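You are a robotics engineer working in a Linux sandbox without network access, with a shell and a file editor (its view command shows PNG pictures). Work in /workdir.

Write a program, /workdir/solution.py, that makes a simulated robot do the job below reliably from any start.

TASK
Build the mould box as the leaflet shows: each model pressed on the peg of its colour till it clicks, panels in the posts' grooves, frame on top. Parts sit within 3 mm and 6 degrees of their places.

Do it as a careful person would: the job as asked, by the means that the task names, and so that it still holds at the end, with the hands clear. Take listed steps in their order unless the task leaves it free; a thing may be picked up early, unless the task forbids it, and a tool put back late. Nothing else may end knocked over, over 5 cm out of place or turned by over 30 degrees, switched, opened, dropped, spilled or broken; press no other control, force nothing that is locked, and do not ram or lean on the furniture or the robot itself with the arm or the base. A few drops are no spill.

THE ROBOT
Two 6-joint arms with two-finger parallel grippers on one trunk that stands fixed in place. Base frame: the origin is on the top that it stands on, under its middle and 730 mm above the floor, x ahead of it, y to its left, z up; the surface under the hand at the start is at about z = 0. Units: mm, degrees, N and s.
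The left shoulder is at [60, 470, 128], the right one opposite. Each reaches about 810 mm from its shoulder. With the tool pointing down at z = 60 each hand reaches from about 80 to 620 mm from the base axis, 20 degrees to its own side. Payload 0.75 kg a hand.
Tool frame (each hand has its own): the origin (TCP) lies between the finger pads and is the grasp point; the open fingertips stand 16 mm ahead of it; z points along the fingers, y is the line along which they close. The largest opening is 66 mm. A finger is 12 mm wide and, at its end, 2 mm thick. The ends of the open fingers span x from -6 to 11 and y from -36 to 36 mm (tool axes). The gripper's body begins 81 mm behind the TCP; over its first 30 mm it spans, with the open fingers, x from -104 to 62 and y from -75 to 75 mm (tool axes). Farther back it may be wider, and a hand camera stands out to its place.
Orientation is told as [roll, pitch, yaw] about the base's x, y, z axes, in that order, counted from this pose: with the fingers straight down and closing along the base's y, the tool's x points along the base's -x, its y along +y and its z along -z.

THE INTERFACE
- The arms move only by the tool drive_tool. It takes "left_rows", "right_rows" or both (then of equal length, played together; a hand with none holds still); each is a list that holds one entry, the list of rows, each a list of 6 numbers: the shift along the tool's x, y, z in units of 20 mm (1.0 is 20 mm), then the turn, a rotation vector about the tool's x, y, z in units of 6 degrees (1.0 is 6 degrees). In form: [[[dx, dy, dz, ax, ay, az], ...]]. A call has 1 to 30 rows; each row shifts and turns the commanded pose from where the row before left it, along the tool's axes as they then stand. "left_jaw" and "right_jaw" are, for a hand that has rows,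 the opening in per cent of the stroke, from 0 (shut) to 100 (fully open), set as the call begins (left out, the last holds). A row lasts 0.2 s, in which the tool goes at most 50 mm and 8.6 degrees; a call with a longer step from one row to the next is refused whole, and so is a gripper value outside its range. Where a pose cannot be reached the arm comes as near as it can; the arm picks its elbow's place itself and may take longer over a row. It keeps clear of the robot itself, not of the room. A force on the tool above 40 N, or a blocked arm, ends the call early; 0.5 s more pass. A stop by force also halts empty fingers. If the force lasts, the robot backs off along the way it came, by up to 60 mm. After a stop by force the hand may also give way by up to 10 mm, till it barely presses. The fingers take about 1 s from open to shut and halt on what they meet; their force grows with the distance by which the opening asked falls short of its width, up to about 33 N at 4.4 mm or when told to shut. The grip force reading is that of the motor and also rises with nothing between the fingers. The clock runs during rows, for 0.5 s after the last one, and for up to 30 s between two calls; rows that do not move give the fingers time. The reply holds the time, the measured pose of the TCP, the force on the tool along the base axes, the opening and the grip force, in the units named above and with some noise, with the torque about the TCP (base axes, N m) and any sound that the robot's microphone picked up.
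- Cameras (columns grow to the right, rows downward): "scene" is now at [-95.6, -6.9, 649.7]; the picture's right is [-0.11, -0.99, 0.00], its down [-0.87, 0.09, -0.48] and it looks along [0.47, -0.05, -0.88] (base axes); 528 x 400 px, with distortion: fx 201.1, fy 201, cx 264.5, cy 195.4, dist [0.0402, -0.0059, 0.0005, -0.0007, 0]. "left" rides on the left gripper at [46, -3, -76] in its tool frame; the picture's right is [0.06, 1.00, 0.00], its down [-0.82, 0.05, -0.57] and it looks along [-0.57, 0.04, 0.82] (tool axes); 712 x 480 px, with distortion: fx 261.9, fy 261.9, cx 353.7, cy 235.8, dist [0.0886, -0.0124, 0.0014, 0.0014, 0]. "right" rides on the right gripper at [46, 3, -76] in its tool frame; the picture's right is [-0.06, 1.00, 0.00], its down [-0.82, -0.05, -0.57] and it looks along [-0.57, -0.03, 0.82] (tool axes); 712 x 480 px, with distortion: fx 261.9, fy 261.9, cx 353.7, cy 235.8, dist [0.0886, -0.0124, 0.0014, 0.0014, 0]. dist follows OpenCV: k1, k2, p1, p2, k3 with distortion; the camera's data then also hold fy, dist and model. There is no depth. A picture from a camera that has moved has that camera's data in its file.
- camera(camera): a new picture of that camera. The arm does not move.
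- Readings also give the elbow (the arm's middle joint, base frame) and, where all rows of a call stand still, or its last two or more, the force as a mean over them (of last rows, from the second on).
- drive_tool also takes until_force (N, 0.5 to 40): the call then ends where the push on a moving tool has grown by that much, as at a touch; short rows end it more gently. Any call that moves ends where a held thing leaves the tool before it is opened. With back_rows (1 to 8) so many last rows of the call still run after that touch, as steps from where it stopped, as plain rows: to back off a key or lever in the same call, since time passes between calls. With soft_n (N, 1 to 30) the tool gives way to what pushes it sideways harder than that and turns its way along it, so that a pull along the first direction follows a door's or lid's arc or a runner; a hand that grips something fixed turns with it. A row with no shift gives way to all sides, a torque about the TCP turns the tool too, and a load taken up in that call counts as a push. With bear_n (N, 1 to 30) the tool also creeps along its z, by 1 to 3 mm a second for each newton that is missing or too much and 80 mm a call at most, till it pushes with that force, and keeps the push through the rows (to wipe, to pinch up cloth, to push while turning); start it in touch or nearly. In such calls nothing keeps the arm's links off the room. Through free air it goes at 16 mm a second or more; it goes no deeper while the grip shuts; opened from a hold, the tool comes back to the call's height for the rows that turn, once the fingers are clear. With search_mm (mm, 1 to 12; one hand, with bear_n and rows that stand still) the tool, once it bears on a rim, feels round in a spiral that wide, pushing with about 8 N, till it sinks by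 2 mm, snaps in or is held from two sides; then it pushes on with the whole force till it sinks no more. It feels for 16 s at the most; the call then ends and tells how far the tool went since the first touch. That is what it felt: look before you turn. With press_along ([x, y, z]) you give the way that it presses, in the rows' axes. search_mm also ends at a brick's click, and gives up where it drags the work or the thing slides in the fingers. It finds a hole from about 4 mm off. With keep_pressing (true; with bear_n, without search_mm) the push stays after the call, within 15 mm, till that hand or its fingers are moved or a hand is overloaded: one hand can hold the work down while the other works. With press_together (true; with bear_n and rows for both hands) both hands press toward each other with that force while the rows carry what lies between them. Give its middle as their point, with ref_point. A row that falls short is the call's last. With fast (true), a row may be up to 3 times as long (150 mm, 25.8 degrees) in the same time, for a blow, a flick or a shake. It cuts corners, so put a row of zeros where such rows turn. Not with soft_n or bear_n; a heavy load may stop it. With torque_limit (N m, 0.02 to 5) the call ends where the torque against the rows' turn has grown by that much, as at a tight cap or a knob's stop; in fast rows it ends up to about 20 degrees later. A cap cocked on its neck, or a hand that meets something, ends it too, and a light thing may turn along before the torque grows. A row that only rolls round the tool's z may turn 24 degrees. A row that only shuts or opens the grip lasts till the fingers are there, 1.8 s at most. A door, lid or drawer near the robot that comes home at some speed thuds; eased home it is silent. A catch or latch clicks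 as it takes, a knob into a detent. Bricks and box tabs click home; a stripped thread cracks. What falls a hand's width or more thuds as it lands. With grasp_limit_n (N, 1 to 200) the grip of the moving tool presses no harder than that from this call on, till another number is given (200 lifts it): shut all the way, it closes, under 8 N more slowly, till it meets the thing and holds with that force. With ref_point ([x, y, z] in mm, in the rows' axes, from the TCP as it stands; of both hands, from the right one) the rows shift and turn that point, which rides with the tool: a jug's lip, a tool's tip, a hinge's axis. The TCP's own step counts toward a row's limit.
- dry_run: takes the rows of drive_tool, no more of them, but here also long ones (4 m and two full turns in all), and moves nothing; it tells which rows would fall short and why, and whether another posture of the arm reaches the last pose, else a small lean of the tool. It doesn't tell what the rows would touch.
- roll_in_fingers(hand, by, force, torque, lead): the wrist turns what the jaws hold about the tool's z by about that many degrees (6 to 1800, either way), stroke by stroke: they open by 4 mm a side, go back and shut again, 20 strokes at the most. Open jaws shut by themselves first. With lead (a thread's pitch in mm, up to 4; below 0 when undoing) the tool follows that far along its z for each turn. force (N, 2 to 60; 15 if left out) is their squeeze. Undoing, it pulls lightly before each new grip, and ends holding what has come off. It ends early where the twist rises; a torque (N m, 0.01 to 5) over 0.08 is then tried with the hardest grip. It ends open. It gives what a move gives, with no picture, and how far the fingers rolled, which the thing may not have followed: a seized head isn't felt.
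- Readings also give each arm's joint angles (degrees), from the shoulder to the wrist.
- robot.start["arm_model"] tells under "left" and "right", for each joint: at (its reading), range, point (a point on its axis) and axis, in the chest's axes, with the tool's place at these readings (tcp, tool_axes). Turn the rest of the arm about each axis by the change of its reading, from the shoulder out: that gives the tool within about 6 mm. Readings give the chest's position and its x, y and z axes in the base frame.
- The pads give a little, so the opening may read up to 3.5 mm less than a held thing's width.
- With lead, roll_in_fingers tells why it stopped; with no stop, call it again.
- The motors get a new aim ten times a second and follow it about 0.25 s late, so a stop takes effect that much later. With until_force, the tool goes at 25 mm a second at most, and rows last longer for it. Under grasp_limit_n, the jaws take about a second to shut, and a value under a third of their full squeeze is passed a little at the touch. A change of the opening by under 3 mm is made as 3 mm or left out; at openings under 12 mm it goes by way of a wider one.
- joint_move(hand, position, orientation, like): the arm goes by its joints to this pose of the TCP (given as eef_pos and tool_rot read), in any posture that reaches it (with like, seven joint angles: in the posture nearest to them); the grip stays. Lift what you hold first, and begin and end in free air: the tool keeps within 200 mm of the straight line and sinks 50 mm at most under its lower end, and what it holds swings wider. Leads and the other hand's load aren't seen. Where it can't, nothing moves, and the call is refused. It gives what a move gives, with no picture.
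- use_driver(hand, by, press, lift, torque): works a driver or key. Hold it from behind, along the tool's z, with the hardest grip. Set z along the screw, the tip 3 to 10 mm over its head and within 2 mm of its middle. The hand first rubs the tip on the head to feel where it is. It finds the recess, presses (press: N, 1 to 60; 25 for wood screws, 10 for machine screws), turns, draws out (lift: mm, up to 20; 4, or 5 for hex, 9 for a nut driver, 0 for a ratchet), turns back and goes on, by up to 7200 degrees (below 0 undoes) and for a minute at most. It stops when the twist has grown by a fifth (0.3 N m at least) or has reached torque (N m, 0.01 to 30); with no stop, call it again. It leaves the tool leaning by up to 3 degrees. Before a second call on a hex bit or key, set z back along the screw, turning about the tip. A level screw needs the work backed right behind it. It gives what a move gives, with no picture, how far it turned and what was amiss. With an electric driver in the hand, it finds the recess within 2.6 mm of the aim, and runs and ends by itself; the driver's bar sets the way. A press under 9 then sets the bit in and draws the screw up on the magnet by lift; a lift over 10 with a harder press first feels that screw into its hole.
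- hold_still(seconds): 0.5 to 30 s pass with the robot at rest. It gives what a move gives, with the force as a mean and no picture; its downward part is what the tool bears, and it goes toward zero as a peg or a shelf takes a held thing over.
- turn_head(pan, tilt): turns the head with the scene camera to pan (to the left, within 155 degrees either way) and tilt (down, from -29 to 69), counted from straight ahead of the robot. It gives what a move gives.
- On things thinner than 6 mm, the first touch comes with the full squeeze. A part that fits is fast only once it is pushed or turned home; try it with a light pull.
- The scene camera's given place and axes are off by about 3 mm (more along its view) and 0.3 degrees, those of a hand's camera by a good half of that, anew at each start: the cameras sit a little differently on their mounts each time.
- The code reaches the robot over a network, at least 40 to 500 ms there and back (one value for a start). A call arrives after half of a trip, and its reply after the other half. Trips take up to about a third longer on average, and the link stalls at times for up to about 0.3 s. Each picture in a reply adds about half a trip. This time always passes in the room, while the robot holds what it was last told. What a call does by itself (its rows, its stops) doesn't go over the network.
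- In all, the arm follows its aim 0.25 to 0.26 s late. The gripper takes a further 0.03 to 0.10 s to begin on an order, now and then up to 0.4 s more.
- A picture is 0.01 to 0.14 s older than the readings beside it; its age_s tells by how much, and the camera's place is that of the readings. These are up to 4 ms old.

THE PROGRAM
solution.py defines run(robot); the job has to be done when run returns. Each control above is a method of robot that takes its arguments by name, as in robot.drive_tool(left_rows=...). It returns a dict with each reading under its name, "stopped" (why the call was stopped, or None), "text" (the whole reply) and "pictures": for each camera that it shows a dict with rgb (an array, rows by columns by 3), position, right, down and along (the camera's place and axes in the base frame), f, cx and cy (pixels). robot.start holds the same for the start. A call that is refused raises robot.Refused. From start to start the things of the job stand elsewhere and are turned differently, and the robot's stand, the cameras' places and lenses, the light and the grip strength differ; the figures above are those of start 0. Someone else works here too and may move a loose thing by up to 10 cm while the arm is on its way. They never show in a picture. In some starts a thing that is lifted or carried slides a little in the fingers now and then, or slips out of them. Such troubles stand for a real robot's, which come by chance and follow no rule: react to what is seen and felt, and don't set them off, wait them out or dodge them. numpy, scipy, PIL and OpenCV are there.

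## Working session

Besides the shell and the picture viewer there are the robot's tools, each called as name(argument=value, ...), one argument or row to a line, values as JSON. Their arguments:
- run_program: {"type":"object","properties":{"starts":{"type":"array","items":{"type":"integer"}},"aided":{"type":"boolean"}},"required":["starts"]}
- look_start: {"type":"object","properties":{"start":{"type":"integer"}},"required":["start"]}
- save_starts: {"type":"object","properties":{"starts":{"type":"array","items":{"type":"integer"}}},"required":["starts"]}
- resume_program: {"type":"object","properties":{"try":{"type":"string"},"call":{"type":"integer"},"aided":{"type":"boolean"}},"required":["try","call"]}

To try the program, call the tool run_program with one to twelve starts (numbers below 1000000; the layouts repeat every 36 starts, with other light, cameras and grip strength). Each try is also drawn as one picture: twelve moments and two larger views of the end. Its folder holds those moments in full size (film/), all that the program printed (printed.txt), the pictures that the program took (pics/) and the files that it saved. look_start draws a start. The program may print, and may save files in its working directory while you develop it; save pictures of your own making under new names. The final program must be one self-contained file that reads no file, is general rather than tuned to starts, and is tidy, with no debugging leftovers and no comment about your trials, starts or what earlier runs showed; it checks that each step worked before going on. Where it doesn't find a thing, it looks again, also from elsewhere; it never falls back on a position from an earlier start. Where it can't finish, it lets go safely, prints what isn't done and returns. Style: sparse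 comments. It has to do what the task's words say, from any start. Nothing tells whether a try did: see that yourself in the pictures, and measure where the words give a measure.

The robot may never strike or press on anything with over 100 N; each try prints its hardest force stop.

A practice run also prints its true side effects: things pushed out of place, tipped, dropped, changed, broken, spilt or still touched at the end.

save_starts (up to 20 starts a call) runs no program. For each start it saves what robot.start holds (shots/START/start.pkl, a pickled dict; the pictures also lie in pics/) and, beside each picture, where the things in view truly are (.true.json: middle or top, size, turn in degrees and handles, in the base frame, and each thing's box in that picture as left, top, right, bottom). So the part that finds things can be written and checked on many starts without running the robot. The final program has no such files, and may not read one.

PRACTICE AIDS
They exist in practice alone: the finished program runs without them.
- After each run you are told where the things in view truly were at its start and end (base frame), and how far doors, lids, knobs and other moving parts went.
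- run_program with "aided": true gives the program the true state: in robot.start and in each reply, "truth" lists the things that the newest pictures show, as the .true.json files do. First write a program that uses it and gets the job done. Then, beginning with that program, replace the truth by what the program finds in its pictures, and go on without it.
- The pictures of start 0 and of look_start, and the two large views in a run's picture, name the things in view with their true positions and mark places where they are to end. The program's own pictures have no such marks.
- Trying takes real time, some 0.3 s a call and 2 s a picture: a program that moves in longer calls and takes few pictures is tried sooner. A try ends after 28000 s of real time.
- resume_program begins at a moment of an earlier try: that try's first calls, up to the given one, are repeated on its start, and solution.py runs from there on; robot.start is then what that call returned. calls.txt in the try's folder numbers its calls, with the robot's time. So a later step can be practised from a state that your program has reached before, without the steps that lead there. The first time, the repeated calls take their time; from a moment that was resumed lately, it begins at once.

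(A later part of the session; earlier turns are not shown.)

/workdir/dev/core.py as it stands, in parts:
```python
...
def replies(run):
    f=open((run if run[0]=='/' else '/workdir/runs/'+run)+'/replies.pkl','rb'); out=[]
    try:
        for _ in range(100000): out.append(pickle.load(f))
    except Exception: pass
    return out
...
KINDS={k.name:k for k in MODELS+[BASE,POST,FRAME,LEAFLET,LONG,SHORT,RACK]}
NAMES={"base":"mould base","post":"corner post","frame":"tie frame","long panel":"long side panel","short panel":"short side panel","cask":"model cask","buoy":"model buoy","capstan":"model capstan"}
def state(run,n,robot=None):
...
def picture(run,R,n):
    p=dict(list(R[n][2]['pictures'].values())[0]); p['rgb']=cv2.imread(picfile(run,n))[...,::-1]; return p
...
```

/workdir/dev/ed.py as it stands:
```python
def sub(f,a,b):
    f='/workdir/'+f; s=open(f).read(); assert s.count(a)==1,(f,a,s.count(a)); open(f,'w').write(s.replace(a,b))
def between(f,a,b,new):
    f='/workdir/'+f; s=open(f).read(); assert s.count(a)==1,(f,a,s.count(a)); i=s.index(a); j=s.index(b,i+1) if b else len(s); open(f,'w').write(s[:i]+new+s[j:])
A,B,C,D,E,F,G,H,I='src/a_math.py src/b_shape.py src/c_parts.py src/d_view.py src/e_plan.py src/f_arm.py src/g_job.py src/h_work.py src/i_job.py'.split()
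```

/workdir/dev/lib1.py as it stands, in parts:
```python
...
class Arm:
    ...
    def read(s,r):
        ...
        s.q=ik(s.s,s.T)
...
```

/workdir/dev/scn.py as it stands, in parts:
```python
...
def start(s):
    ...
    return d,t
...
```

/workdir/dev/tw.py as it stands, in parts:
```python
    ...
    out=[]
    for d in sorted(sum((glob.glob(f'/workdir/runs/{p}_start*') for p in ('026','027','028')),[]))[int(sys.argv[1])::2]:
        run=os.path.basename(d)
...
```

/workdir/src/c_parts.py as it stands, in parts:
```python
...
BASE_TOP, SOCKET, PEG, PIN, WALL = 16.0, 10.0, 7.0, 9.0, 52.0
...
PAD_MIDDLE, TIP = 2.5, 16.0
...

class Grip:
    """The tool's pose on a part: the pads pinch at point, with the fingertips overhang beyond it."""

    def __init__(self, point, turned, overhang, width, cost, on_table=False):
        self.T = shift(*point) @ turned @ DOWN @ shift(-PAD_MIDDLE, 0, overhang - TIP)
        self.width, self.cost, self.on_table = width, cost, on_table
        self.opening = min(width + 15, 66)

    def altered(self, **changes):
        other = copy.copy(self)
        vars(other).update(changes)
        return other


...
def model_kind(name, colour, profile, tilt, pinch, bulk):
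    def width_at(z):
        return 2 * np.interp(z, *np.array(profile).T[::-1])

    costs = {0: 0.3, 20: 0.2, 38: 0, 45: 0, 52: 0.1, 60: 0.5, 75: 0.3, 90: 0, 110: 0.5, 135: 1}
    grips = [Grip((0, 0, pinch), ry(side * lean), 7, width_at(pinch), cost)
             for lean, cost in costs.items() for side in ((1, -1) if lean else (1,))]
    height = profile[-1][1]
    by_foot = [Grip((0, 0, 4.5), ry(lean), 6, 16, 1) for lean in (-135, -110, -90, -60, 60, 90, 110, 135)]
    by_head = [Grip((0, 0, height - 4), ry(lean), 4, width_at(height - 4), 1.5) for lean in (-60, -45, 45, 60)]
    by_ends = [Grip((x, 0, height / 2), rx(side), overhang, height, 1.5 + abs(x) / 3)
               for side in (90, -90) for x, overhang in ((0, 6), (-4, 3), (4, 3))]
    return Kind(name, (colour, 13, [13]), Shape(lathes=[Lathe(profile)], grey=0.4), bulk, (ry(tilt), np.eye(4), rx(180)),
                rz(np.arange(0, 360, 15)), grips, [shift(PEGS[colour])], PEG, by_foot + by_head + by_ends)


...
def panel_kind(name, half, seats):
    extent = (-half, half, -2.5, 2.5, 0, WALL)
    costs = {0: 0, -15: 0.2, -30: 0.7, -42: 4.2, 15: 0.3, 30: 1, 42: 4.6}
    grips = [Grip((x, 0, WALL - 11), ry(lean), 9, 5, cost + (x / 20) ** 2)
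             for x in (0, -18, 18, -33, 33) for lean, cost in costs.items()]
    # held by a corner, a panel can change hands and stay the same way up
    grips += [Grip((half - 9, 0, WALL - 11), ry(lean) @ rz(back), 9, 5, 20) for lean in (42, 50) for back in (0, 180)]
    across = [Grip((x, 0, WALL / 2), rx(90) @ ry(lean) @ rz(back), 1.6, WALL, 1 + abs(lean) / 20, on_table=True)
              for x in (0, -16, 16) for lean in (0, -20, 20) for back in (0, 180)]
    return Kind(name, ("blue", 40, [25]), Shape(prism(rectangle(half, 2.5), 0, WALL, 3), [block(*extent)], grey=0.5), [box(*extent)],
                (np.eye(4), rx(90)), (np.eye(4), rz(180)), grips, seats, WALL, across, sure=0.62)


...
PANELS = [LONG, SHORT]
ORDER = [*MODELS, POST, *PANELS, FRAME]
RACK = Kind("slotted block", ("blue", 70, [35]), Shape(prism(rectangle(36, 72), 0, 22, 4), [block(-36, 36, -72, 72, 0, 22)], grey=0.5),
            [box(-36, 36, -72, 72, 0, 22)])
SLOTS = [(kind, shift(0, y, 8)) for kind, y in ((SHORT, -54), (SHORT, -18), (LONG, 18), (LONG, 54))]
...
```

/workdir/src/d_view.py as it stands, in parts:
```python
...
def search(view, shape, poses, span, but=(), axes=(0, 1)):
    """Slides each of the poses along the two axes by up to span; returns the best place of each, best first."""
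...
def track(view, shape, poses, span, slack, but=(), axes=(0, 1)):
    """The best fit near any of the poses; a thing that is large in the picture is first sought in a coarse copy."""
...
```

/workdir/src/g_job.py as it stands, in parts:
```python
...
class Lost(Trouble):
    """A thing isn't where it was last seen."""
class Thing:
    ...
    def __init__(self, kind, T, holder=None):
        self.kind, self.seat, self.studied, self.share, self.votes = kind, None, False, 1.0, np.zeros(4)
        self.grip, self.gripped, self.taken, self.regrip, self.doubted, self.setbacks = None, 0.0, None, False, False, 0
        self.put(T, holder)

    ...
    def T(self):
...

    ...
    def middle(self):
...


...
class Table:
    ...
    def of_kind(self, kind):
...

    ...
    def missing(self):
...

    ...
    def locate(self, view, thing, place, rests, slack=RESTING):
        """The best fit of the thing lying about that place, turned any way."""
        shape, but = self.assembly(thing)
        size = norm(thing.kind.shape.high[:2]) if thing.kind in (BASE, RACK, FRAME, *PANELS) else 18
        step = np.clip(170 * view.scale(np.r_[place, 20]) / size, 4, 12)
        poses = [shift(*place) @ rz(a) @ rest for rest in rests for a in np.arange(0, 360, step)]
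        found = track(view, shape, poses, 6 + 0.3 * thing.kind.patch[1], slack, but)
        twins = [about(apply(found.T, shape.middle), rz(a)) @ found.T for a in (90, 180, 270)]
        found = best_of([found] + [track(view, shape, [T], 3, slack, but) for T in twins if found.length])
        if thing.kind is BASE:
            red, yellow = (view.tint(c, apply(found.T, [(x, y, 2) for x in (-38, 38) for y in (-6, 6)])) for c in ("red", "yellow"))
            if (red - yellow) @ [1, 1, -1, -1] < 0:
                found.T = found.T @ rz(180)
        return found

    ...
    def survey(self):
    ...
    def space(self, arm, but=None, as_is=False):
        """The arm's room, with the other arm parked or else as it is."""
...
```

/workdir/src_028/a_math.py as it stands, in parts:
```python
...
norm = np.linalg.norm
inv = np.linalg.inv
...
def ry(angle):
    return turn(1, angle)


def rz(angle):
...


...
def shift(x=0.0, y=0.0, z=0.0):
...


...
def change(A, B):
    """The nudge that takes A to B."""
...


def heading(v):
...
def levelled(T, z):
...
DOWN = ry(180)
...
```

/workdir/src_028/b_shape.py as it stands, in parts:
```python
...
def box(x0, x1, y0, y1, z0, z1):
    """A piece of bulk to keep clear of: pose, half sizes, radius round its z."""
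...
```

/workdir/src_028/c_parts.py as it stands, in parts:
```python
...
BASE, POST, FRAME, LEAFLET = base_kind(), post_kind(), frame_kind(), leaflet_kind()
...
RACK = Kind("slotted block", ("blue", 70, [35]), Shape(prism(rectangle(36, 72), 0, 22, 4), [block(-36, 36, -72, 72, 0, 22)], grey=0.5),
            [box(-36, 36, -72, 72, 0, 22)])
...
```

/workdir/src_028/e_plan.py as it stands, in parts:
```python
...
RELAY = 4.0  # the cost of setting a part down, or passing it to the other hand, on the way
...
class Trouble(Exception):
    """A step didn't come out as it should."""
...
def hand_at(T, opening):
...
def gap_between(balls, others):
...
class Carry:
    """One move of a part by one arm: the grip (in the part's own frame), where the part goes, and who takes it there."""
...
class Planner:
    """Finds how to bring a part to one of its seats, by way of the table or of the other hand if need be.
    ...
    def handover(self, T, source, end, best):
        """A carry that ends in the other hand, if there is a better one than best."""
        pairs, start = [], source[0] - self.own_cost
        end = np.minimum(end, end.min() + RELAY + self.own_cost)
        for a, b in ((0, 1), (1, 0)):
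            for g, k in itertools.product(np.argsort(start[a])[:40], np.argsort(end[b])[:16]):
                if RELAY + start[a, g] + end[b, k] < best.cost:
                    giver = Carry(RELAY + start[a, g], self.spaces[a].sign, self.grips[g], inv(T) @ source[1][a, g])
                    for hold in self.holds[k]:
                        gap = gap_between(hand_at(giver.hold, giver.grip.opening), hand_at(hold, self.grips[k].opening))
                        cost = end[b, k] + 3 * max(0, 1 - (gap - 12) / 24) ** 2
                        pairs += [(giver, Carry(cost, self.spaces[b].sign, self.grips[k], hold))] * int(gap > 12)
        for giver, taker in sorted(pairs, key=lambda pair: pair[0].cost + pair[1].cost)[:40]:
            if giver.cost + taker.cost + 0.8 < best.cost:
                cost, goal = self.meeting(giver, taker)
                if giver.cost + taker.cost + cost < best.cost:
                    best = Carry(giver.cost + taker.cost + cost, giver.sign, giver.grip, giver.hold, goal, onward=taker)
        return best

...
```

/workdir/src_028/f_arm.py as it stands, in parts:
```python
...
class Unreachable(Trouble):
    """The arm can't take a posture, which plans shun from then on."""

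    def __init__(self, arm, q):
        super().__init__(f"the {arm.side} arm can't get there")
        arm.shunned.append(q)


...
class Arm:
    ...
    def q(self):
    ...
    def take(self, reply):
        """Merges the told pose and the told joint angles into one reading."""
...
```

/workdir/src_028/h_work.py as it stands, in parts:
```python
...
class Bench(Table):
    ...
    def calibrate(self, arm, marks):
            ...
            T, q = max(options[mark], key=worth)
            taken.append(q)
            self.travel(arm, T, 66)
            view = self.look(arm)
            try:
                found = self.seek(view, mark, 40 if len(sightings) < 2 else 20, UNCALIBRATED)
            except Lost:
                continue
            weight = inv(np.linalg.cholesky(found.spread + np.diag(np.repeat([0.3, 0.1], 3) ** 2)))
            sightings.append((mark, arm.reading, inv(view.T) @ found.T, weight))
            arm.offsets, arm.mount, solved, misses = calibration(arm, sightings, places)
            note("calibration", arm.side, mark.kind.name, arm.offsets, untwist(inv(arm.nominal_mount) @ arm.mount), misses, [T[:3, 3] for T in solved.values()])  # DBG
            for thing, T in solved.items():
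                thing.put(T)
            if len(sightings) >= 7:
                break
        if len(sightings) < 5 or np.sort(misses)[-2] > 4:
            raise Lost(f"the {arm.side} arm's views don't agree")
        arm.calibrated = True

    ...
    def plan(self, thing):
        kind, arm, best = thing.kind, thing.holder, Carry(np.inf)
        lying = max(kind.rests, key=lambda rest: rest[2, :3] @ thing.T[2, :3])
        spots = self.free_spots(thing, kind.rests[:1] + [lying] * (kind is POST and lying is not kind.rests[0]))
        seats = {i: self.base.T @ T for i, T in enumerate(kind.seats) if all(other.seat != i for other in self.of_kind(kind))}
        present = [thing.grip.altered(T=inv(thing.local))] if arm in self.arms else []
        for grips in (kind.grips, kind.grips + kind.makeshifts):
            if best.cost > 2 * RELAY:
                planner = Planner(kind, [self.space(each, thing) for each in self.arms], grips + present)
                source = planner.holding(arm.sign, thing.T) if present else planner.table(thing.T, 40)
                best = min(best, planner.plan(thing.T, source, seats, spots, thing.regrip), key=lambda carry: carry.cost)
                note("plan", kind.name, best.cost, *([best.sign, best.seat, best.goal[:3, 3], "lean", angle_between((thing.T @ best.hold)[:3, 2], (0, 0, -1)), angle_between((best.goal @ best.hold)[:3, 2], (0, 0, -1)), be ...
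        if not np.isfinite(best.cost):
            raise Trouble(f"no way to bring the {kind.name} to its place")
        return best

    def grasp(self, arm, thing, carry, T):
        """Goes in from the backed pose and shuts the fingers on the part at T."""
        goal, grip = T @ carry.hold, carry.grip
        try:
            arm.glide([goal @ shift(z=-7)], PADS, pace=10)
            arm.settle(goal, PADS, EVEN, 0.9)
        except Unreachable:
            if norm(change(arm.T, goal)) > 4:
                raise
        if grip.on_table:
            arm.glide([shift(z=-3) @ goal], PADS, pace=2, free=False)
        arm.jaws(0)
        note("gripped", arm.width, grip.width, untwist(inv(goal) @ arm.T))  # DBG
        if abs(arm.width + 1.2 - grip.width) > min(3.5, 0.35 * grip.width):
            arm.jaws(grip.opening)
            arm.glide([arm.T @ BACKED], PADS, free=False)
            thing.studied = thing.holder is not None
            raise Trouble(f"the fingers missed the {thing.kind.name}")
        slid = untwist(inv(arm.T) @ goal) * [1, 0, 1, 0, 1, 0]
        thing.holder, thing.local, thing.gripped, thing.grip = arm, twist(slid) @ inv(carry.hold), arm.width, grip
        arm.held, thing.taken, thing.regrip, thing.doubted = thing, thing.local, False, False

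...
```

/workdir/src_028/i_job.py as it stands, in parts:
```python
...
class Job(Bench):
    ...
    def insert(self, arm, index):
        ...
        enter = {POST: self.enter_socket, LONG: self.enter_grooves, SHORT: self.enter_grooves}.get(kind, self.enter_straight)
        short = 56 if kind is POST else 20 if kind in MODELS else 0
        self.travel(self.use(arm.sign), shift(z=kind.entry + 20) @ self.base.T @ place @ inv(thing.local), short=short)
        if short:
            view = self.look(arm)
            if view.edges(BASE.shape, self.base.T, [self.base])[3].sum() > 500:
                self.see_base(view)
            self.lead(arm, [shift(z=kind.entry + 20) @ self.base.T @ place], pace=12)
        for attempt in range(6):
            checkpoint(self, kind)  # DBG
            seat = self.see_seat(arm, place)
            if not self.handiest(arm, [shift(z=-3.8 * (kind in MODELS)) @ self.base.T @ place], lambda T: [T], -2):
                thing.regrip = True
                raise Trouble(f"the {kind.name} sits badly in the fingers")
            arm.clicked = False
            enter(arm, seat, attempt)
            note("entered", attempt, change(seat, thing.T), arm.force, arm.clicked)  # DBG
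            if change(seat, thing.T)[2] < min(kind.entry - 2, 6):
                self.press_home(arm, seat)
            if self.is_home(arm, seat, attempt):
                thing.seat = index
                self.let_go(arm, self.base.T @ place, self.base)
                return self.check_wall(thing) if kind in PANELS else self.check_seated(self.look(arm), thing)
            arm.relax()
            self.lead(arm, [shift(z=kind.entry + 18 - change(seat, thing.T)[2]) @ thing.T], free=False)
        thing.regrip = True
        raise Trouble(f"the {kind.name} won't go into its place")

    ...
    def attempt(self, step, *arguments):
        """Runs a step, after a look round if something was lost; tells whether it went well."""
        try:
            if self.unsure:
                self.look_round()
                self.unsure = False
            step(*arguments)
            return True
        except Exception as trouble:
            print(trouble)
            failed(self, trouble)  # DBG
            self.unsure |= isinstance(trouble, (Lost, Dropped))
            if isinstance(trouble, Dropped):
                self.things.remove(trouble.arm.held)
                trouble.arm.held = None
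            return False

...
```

```bash
cd /workdir && for d in runs/02[678]_start*; do echo -n "${d:5:3}/${d:14} "; grep -E "fit [0-9]+ slotted" $d/log.txt | awk '{printf "%s ", $7}' | cut -c1-42; done | paste - - | column -t -s$'\t'; sed -n 1,25p dev/scn.py
```

```text
from core import *
def start(s):
    d=pickle.load(open(f'/workdir/shots/{s}/start.pkl','rb')); t=json.load(open(f'/workdir/shots/{s}/pics/000_scene.true.json'))['things']
    return d,t
if __name__=='__main__':
    for lean in(18,22,26):
        acc=[]
        for s in range(36):
            d,t=start(s); v=View(d['pictures']['scene']); L=[x for x in t if 'leaflet' in x['name']][0]
            T=shift(*L['centre'][:2])@rz(L['yaw']+90)@shift(-96)@ry(lean)
            u,w=np.meshgrid(np.arange(240,-240,-1.),np.arange(330,-30,-1.))
            uv=v.project(apply(T,np.c_[0*u.ravel(),u.ravel(),w.ravel()])).reshape(*u.shape,2).astype(np.float32)
            im=cv2.remap(d['pictures']['scene']['rgb'].astype(np.float32),uv,None,cv2.INTER_CUBIC); im[im.max(2)<60]=np.nan; acc.append(im/np.nanpercentile(im,80)*200)
        m=np.nan_to_num(np.nanmedian(acc,0)); cv2.imwrite(f'/tmp/l{lean}.png',m[...,::-1])
    sheet([cv2.resize(cv2.imread(f'/tmp/l{l}.png'),None,fx=1.25,fy=1.25) for l in(18,22,26)],3)
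    st={}
    for s in range(36):
        d,t=start(s); v=View(d['pictures']['scene']); h=cv2.cvtColor(v.rgb/255,cv2.COLOR_RGB2HSV)
        white=np.median(v.rgb[tuple(np.round(v.project(np.array([[x,y,0.] for x in(-60,-20,20,60) for y in(-250,-200,-150,150,200,250)]))).astype(int).T[::-1])],0); st.setdefault('white',[]).append(white)
        for x in t:
            p=np.array(x['centre'],float)
            if 'frame' in x['name']: p=apply(shift(*p)@rz(x['yaw']),[0,50,4])
            if 'base' in x['name']: p=apply(shift(*p)@rz(x['yaw']),[0,50,3])
            if 'block' in x['name']: p=apply(shift(*p)@rz(x['yaw']),[0,-66,9])
            u=np.round(v.project(p)).astype(int)bash: column: command not found
```

```bash
cd /workdir && for d in runs/02[678]_start*; do echo -n "${d:5:3}/${d:14} "; grep -E "fit [0-9]+ slotted" $d/log.txt | awk '{printf "%s ", $7}' | cut -c1-30; done | paste - - -; cd dev; cat > sv.py <<'EOF'
# survey replay on the first overview of each run: errors of the large things
from core import *
runs=[os.path.basename(d) for d in sorted(sum((glob.glob(f'/workdir/runs/{p}_start*') for p in ('025','026','027','028')),[]))]
class Stub:
    Refused=KeyError
    def __init__(s,R): s.start=R[0]
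    def joint_move(s,**k): raise KeyError
SH={}
def spy(view,name,shape,found,but,*a): SH[name]=found.share
import core; core.show=spy; core.trace=core.lags=lambda *a:None
for run in runs[int(sys.argv[1])::2]:
    R=replies(run); n=[i for i,r in enumerate(R) if i and r[0]=='camera'][0]
    job=Job(Stub(R))
    for a in job.arms: a.take([r for r in R[1:n] if r[0]!='camera'][-1][2])
    job.picture=lambda cam: picture(run,R,n); job.survey(); out=[]
    for kind,name,mod,off in ((RACK,'slotted block',360,0),(BASE,'mould base',360,0),(FRAME,'tie frame',180,0)):
        t=[t for t in R[n][2]['truth'] if t['name']==name]; th=job.of_kind(kind)
        if not t or not th: out.append(f'{name[:4]} none'); continue
        e=norm(th[0].middle[:2]-t[0]['centre'][:2]); a=(heading(th[0].T[:3,0])-t[0]['yaw']+mod/2)%mod-mod/2
        if e>10 or abs(a)>6 or SH[kind.name]<.5: out.append(f'{name[:4]} {SH[kind.name]:.2f} off {e:.0f} {a:.0f}')
    if out or job.missing(): print(run,*out,[k.name for k in job.missing()],flush=True)
EOF
(timeout 500 python3 sv.py 0 > /tmp/sv0 2>&1 &) ; timeout 500 python3 sv.py 1; sleep 4; cat /tmp/sv0
```

```text
026/0 0.65 0.90 0.85 0.68 0.86 0.84 	026/1 0.68 0.85 0.75 0.82 0.82 0.84 	026/10 0.71 0.89 0.79 0.82 0.74 0.86 
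026/16 0.62 0.88 0.82 0.82 0.85 0.82 	026/2 0.70 0.92 0.85 0.87 0.78 0.90 	026/24 0.66 0.91 0.75 0.68 0.85 0.66 
026/26 0.73 0.85 0.81 0.89 0.79 0.77 	026/29 0.76 0.85 0.90 0.78 0.84 0.84 	026/31 0.75 0.87 0.84 0.85 0.80 0.84 
026/32 0.77 0.92 0.84 0.88 0.82 0.83 	026/33 0.63 0.92 0.83 0.87 0.76 0.87 	026/34 0.71 0.88 0.84 0.85 0.75 0.73 
027/39 0.75 0.91 0.85 0.86 0.77 0.80 	027/40 0.73 0.92 0.89 0.91 0.85 0.89 	027/41 0.66 0.84 0.87 0.82 0.79 0.89 
027/42 0.72 0.90 0.85 0.87 0.78 0.72 	027/43 0.66 0.91 0.88 0.83 0.92 0.67 	027/44 0.73 0.90 0.88 0.91 0.75 0.84 
027/45 0.71 0.85 0.79 0.55 0.86 0.82 	027/47 0.74 0.90 0.87 0.91 0.82 0.90 	027/48 0.68 0.90 0.84 0.86 0.76 0.76 
027/49 0.77 0.90 0.88 0.85 0.78 0.86 	027/50 0.76 0.90 0.82 0.86 0.77 0.84 	027/51 0.77 0.90 0.80 0.86 0.88 0.80 
028/53 0.70 0.89 0.85 0.76 0.78 0.71 	028/55 0.76 0.90 0.88 0.84 0.87 0.85 	028/56 0.71 0.87 0.82 0.88 0.85 0.71 
028/58 0.66 0.91 0.83 0.86 0.87 	028/63 0.72 0.88 0.84 0.82 0.77 0.83 	028/69 0.37 0.56 0.27 
028/70 0.68 0.86 0.83 0.84 0.78 0.67 	028/71 0.67 0.92 0.84 0.86 0.79 0.78 	028/73 0.67 0.92 0.80 0.87 0.80 0.85 
028/76 0.77 0.91 0.85 0.90 0.85 0.85 	028/79 0.64 0.90 0.86 0.77 0.87 0.64 	028/86 0.75 0.88 0.82 0.88 0.85 0.78 
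025_start18 slot none []
025_start20 slot none []
025_start25 slot none tie  0.71 off 13 0 []
025_start27 slot none []
025_start30 slot none []
025_start32 slot none []
026_start1 slot none []
026_start16 slot none []
026_start24 slot none []
026_start29 slot none []
026_start32 slot none []
026_start34 slot none []
027_start40 slot none []
027_start42 slot none []
027_start44 slot none []
027_start47 slot none []
027_start49 slot none []
027_start51 slot none []
028_start55 slot none []
028_start58 slot none []
028_start69 slot none []
028_start71 slot none []
028_start76 slot none []
028_start86 slot none []
025_start16 slot none []
025_start19 slot none moul 0.69 off 11 -0 tie  0.64 off 11 -0 []
025_start23 slot none []
025_start26 slot none tie  0.63 off 11 0 []
025_start28 slot none []
025_start31 slot none []
026_start0 slot none []
026_start10 slot none []
026_start2 slot none []
026_start26 slot none tie  0.63 off 10 0 []
026_start31 slot none []
026_start33 slot none []
027_start39 slot none []
027_start41 slot none []
027_start43 slot none []
027_start45 slot none []
027_start48 slot none []
027_start50 slot none []
028_start53 slot none []
028_start56 slot none []
028_start63 slot none []
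028_start70 slot none []
028_start73 slot none []
028_start79 slot none []
```

```bash
cd /workdir/dev && python3 - <<'EOF'
from ed import *
# --- grips
between(C,'class Grip:','    def altered','''class Grip:
    """The tool's pose on a part: the pads pinch at point, with the fingertips overhang beyond it.

    slack: how far the width met may differ; passing: it leaves the other hand room for a grip that seats the part."""

    def __init__(self, point, turned, overhang, width, cost, slack=3.5, on_table=False, passing=False):
        self.T = shift(*point) @ turned @ DOWN @ shift(-PAD_MIDDLE, 0, overhang - TIP)
        self.width, self.cost, self.slack = width, cost, min(slack, 0.35 * width)
        self.opening, self.on_table, self.passing = min(width + 15, 66), on_table, passing

''')
sub(C,"Grip((0, 0, 4.5), ry(lean), 6, 16, 1)","Grip((0, 0, 4.5), ry(lean), 6, 20, 1.5, slack=7)")
sub(C,'''    # held by a corner, a panel can change hands and stay the same way up
    grips += [Grip((half - 9, 0, WALL - 11), ry(lean) @ rz(back), 9, 5, 20) for lean in (42, 50) for back in (0, 180)]
''','''    by_corner = [Grip((half - 9, 0, WALL - 11), ry(lean) @ rz(back), 9, 5, 9, passing=True) for lean in (42, 50) for back in (0, 180)]
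    by_foot = [Grip((x, 0, 11), ry(180 + lean), 9, 5, 9, passing=True) for x in (0, -18, 18) for lean in (-15, 15)]
''')
sub(C,"(np.eye(4), rz(180)), grips, seats, WALL, across,","(np.eye(4), rz(180)), grips + by_corner, seats, WALL, across + by_foot,")
sub(H,"min(3.5, 0.35 * grip.width):\n","grip.slack:\n            thing.missed.append(grip.T)\n")
sub(G,'''        self.grip, self.gripped, self.taken, self.regrip, self.doubted, self.setbacks = None, 0.0, None, False, False, 0
''','''        self.grip, self.gripped, self.taken, self.missed = None, 0.0, None, []
        self.regrip, self.doubted, self.setbacks = False, False, 0
''')
sub(H,'''                planner = Planner(kind, [self.space(each''','''                grips = [grip.altered(cost=grip.cost + 4 * sum(T is grip.T for T in thing.missed)) for grip in grips]
                planner = Planner(kind, [self.space(each''')
between(E,'''        pairs, start = [], source[0]''','''        for giver, taker in sorted''','''        pairs, start = [], source[0] - self.own_cost
        end = np.where([grip.passing for grip in self.grips], end.min() + RELAY + 1, end)
        hands = [[hand_at(hold, grip.opening) for hold in holds] for grip, holds in zip(self.grips, self.holds)]
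        for a, g in np.argwhere(RELAY + start + end.min() < best.cost):
            giver = Carry(RELAY + start[a, g], self.spaces[a].sign, self.grips[g], inv(T) @ source[1][a, g])
            giving = hand_at(giver.hold, giver.grip.opening)
            for k in np.flatnonzero(giver.cost + end[1 - a] < best.cost):
                for hold, taking in zip(self.holds[k], hands[k]):
                    if (gap := gap_between(giving, taking)) > 12:
                        cost = end[1 - a, k] + 3 * max(0, 1 - (gap - 12) / 24) ** 2
                        pairs.append((giver, Carry(cost, self.spaces[1 - a].sign, self.grips[k], hold)))
''')
# --- unreachable postures are shunned where the step is given up
sub(F,'''    """The arm can't take a posture, which plans shun from then on."""
''','''    """The arm can't take the posture q."""
''')
sub(F,"        arm.shunned.append(q)\n","        self.arm, self.q = arm, q\n")
sub(I,'''            if isinstance(trouble, Dropped):
''','''            if isinstance(trouble, Unreachable):
                trouble.arm.shunned.append(trouble.q)
            if isinstance(trouble, Dropped):
''')
sub(I,"        for attempt in range(6):\n","        for attempt in range(4 if kind in PANELS else 6):\n")
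sub(I,'''                thing.regrip = True
                raise Trouble(f"the {kind.name} sits badly in the fingers")
            arm.clicked = False
            enter(arm, seat, attempt)
''','''                break
            arm.clicked = False
            try:
                enter(arm, seat, attempt)
            except Unreachable:
                break
''')
sub(I,'''raise Trouble(f"the {kind.name} won't go into its place")''','''raise Trouble(f"the {kind.name} won't go into its place as it is held")''')
# --- the slotted block
sub(C,"            [box(-36, 36, -72, 72, 0, 22)])","            [box(-36, 36, -72, 72, 0, 22)], sure=0.7)")
sub(G,"found = track(view, shape, poses, 6 + 0.3 * thing.kind.patch[1], slack, but)","found = track(view, shape, poses, 60 if thing.kind is RACK else 6 + 0.3 * thing.kind.patch[1], slack, but)")
sub(H,'''            weight = inv(np.linalg.cholesky''','''            if norm(change(mark.T, found.T) * [1, 1, 1, 3, 3, 3]) > 55:
                sightings = [sighting for sighting in sightings if sighting[0] is not mark]
                places[mark] = levelled(found.T, mark.T[2, 3])
            weight = inv(np.linalg.cholesky''')
sub(H,'''            raise Lost(f"the {arm.side} arm's views don't agree")''','''            arm.offsets, arm.mount = np.zeros(6), arm.nominal_mount
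            raise Lost(f"the {arm.side} arm's views don't agree")''')
EOF
python3 - <<'EOF'
import re
s=open('/workdir/dev/sv.py').read()
s=s.replace("th=job.of_kind(kind)\n","""th=job.of_kind(kind)
        if kind is RACK:
            S,L=([np.array(t['centre']) for t in R[n][2]['truth'] if t['name']==k+' side panel'] for k in ('short','long'))
            t=[dict(centre=np.mean(S+L,0),yaw=heading(np.mean(L,0)-np.mean(S,0))-90)] if len(S+L)==4 else []
""").replace("if e>10 or","if e>14 or")
open('/workdir/dev/sv.py','w').write(s)
EOF
(timeout 500 python3 sv.py 0 > /tmp/sv0 2>&1 &) ; time timeout 500 python3 sv.py 1; sleep 4; cat /tmp/sv0; cd ..; python3 - <<'EOF'
import glob,re,numpy as np
# size of the first uncalibrated sightings' jumps
v=[]
for d in glob.glob('/workdir/runs/02[678]_start*'):
    last=None
    for l in open(d+'/log.txt'):
        m=re.search(r'calibration (\w+) [a-z ]+ \[(.*?)\]',l)
        if m and m.group(1)!=last:
            last=m.group(1); v.append(np.array(m.group(2).split(),float))
v=np.array(v); print(np.sort(abs(v),0)[-4:].round(1))
EOF
```

```text
[[  2.2   1.1   1.5   4.8   2.9   3.4]
 [  2.5   1.2   1.6   5.7   3.    3.4]
 [  2.6   1.3   1.6   5.8   3.3   4.1]
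 [  3.6   1.3   2.    6.2   3.3 154.6]]
real	2m41.034s
user	2m29.697s
sys	0m2.591s
```

```bash
cd /workdir; ls; wc -l src/*.py; cat /tmp/sv0 2>/dev/null | tail -5; ps aux | grep python | head
```

```text
__pycache__
dev
pics
runs
shots
solution.py
src
src_017
src_019
src_020
src_024
src_025
src_026
src_027
src_028
start0
view
   137 src/a_math.py
   137 src/b_shape.py
   189 src/c_parts.py
   283 src/d_view.py
   246 src/e_plan.py
   210 src/f_arm.py
   249 src/g_job.py
   249 src/h_work.py
   257 src/i_job.py
  1957 total
agent    12795  0.0  0.0   4320  2680 ?        S    02:36   0:00 grep python
```

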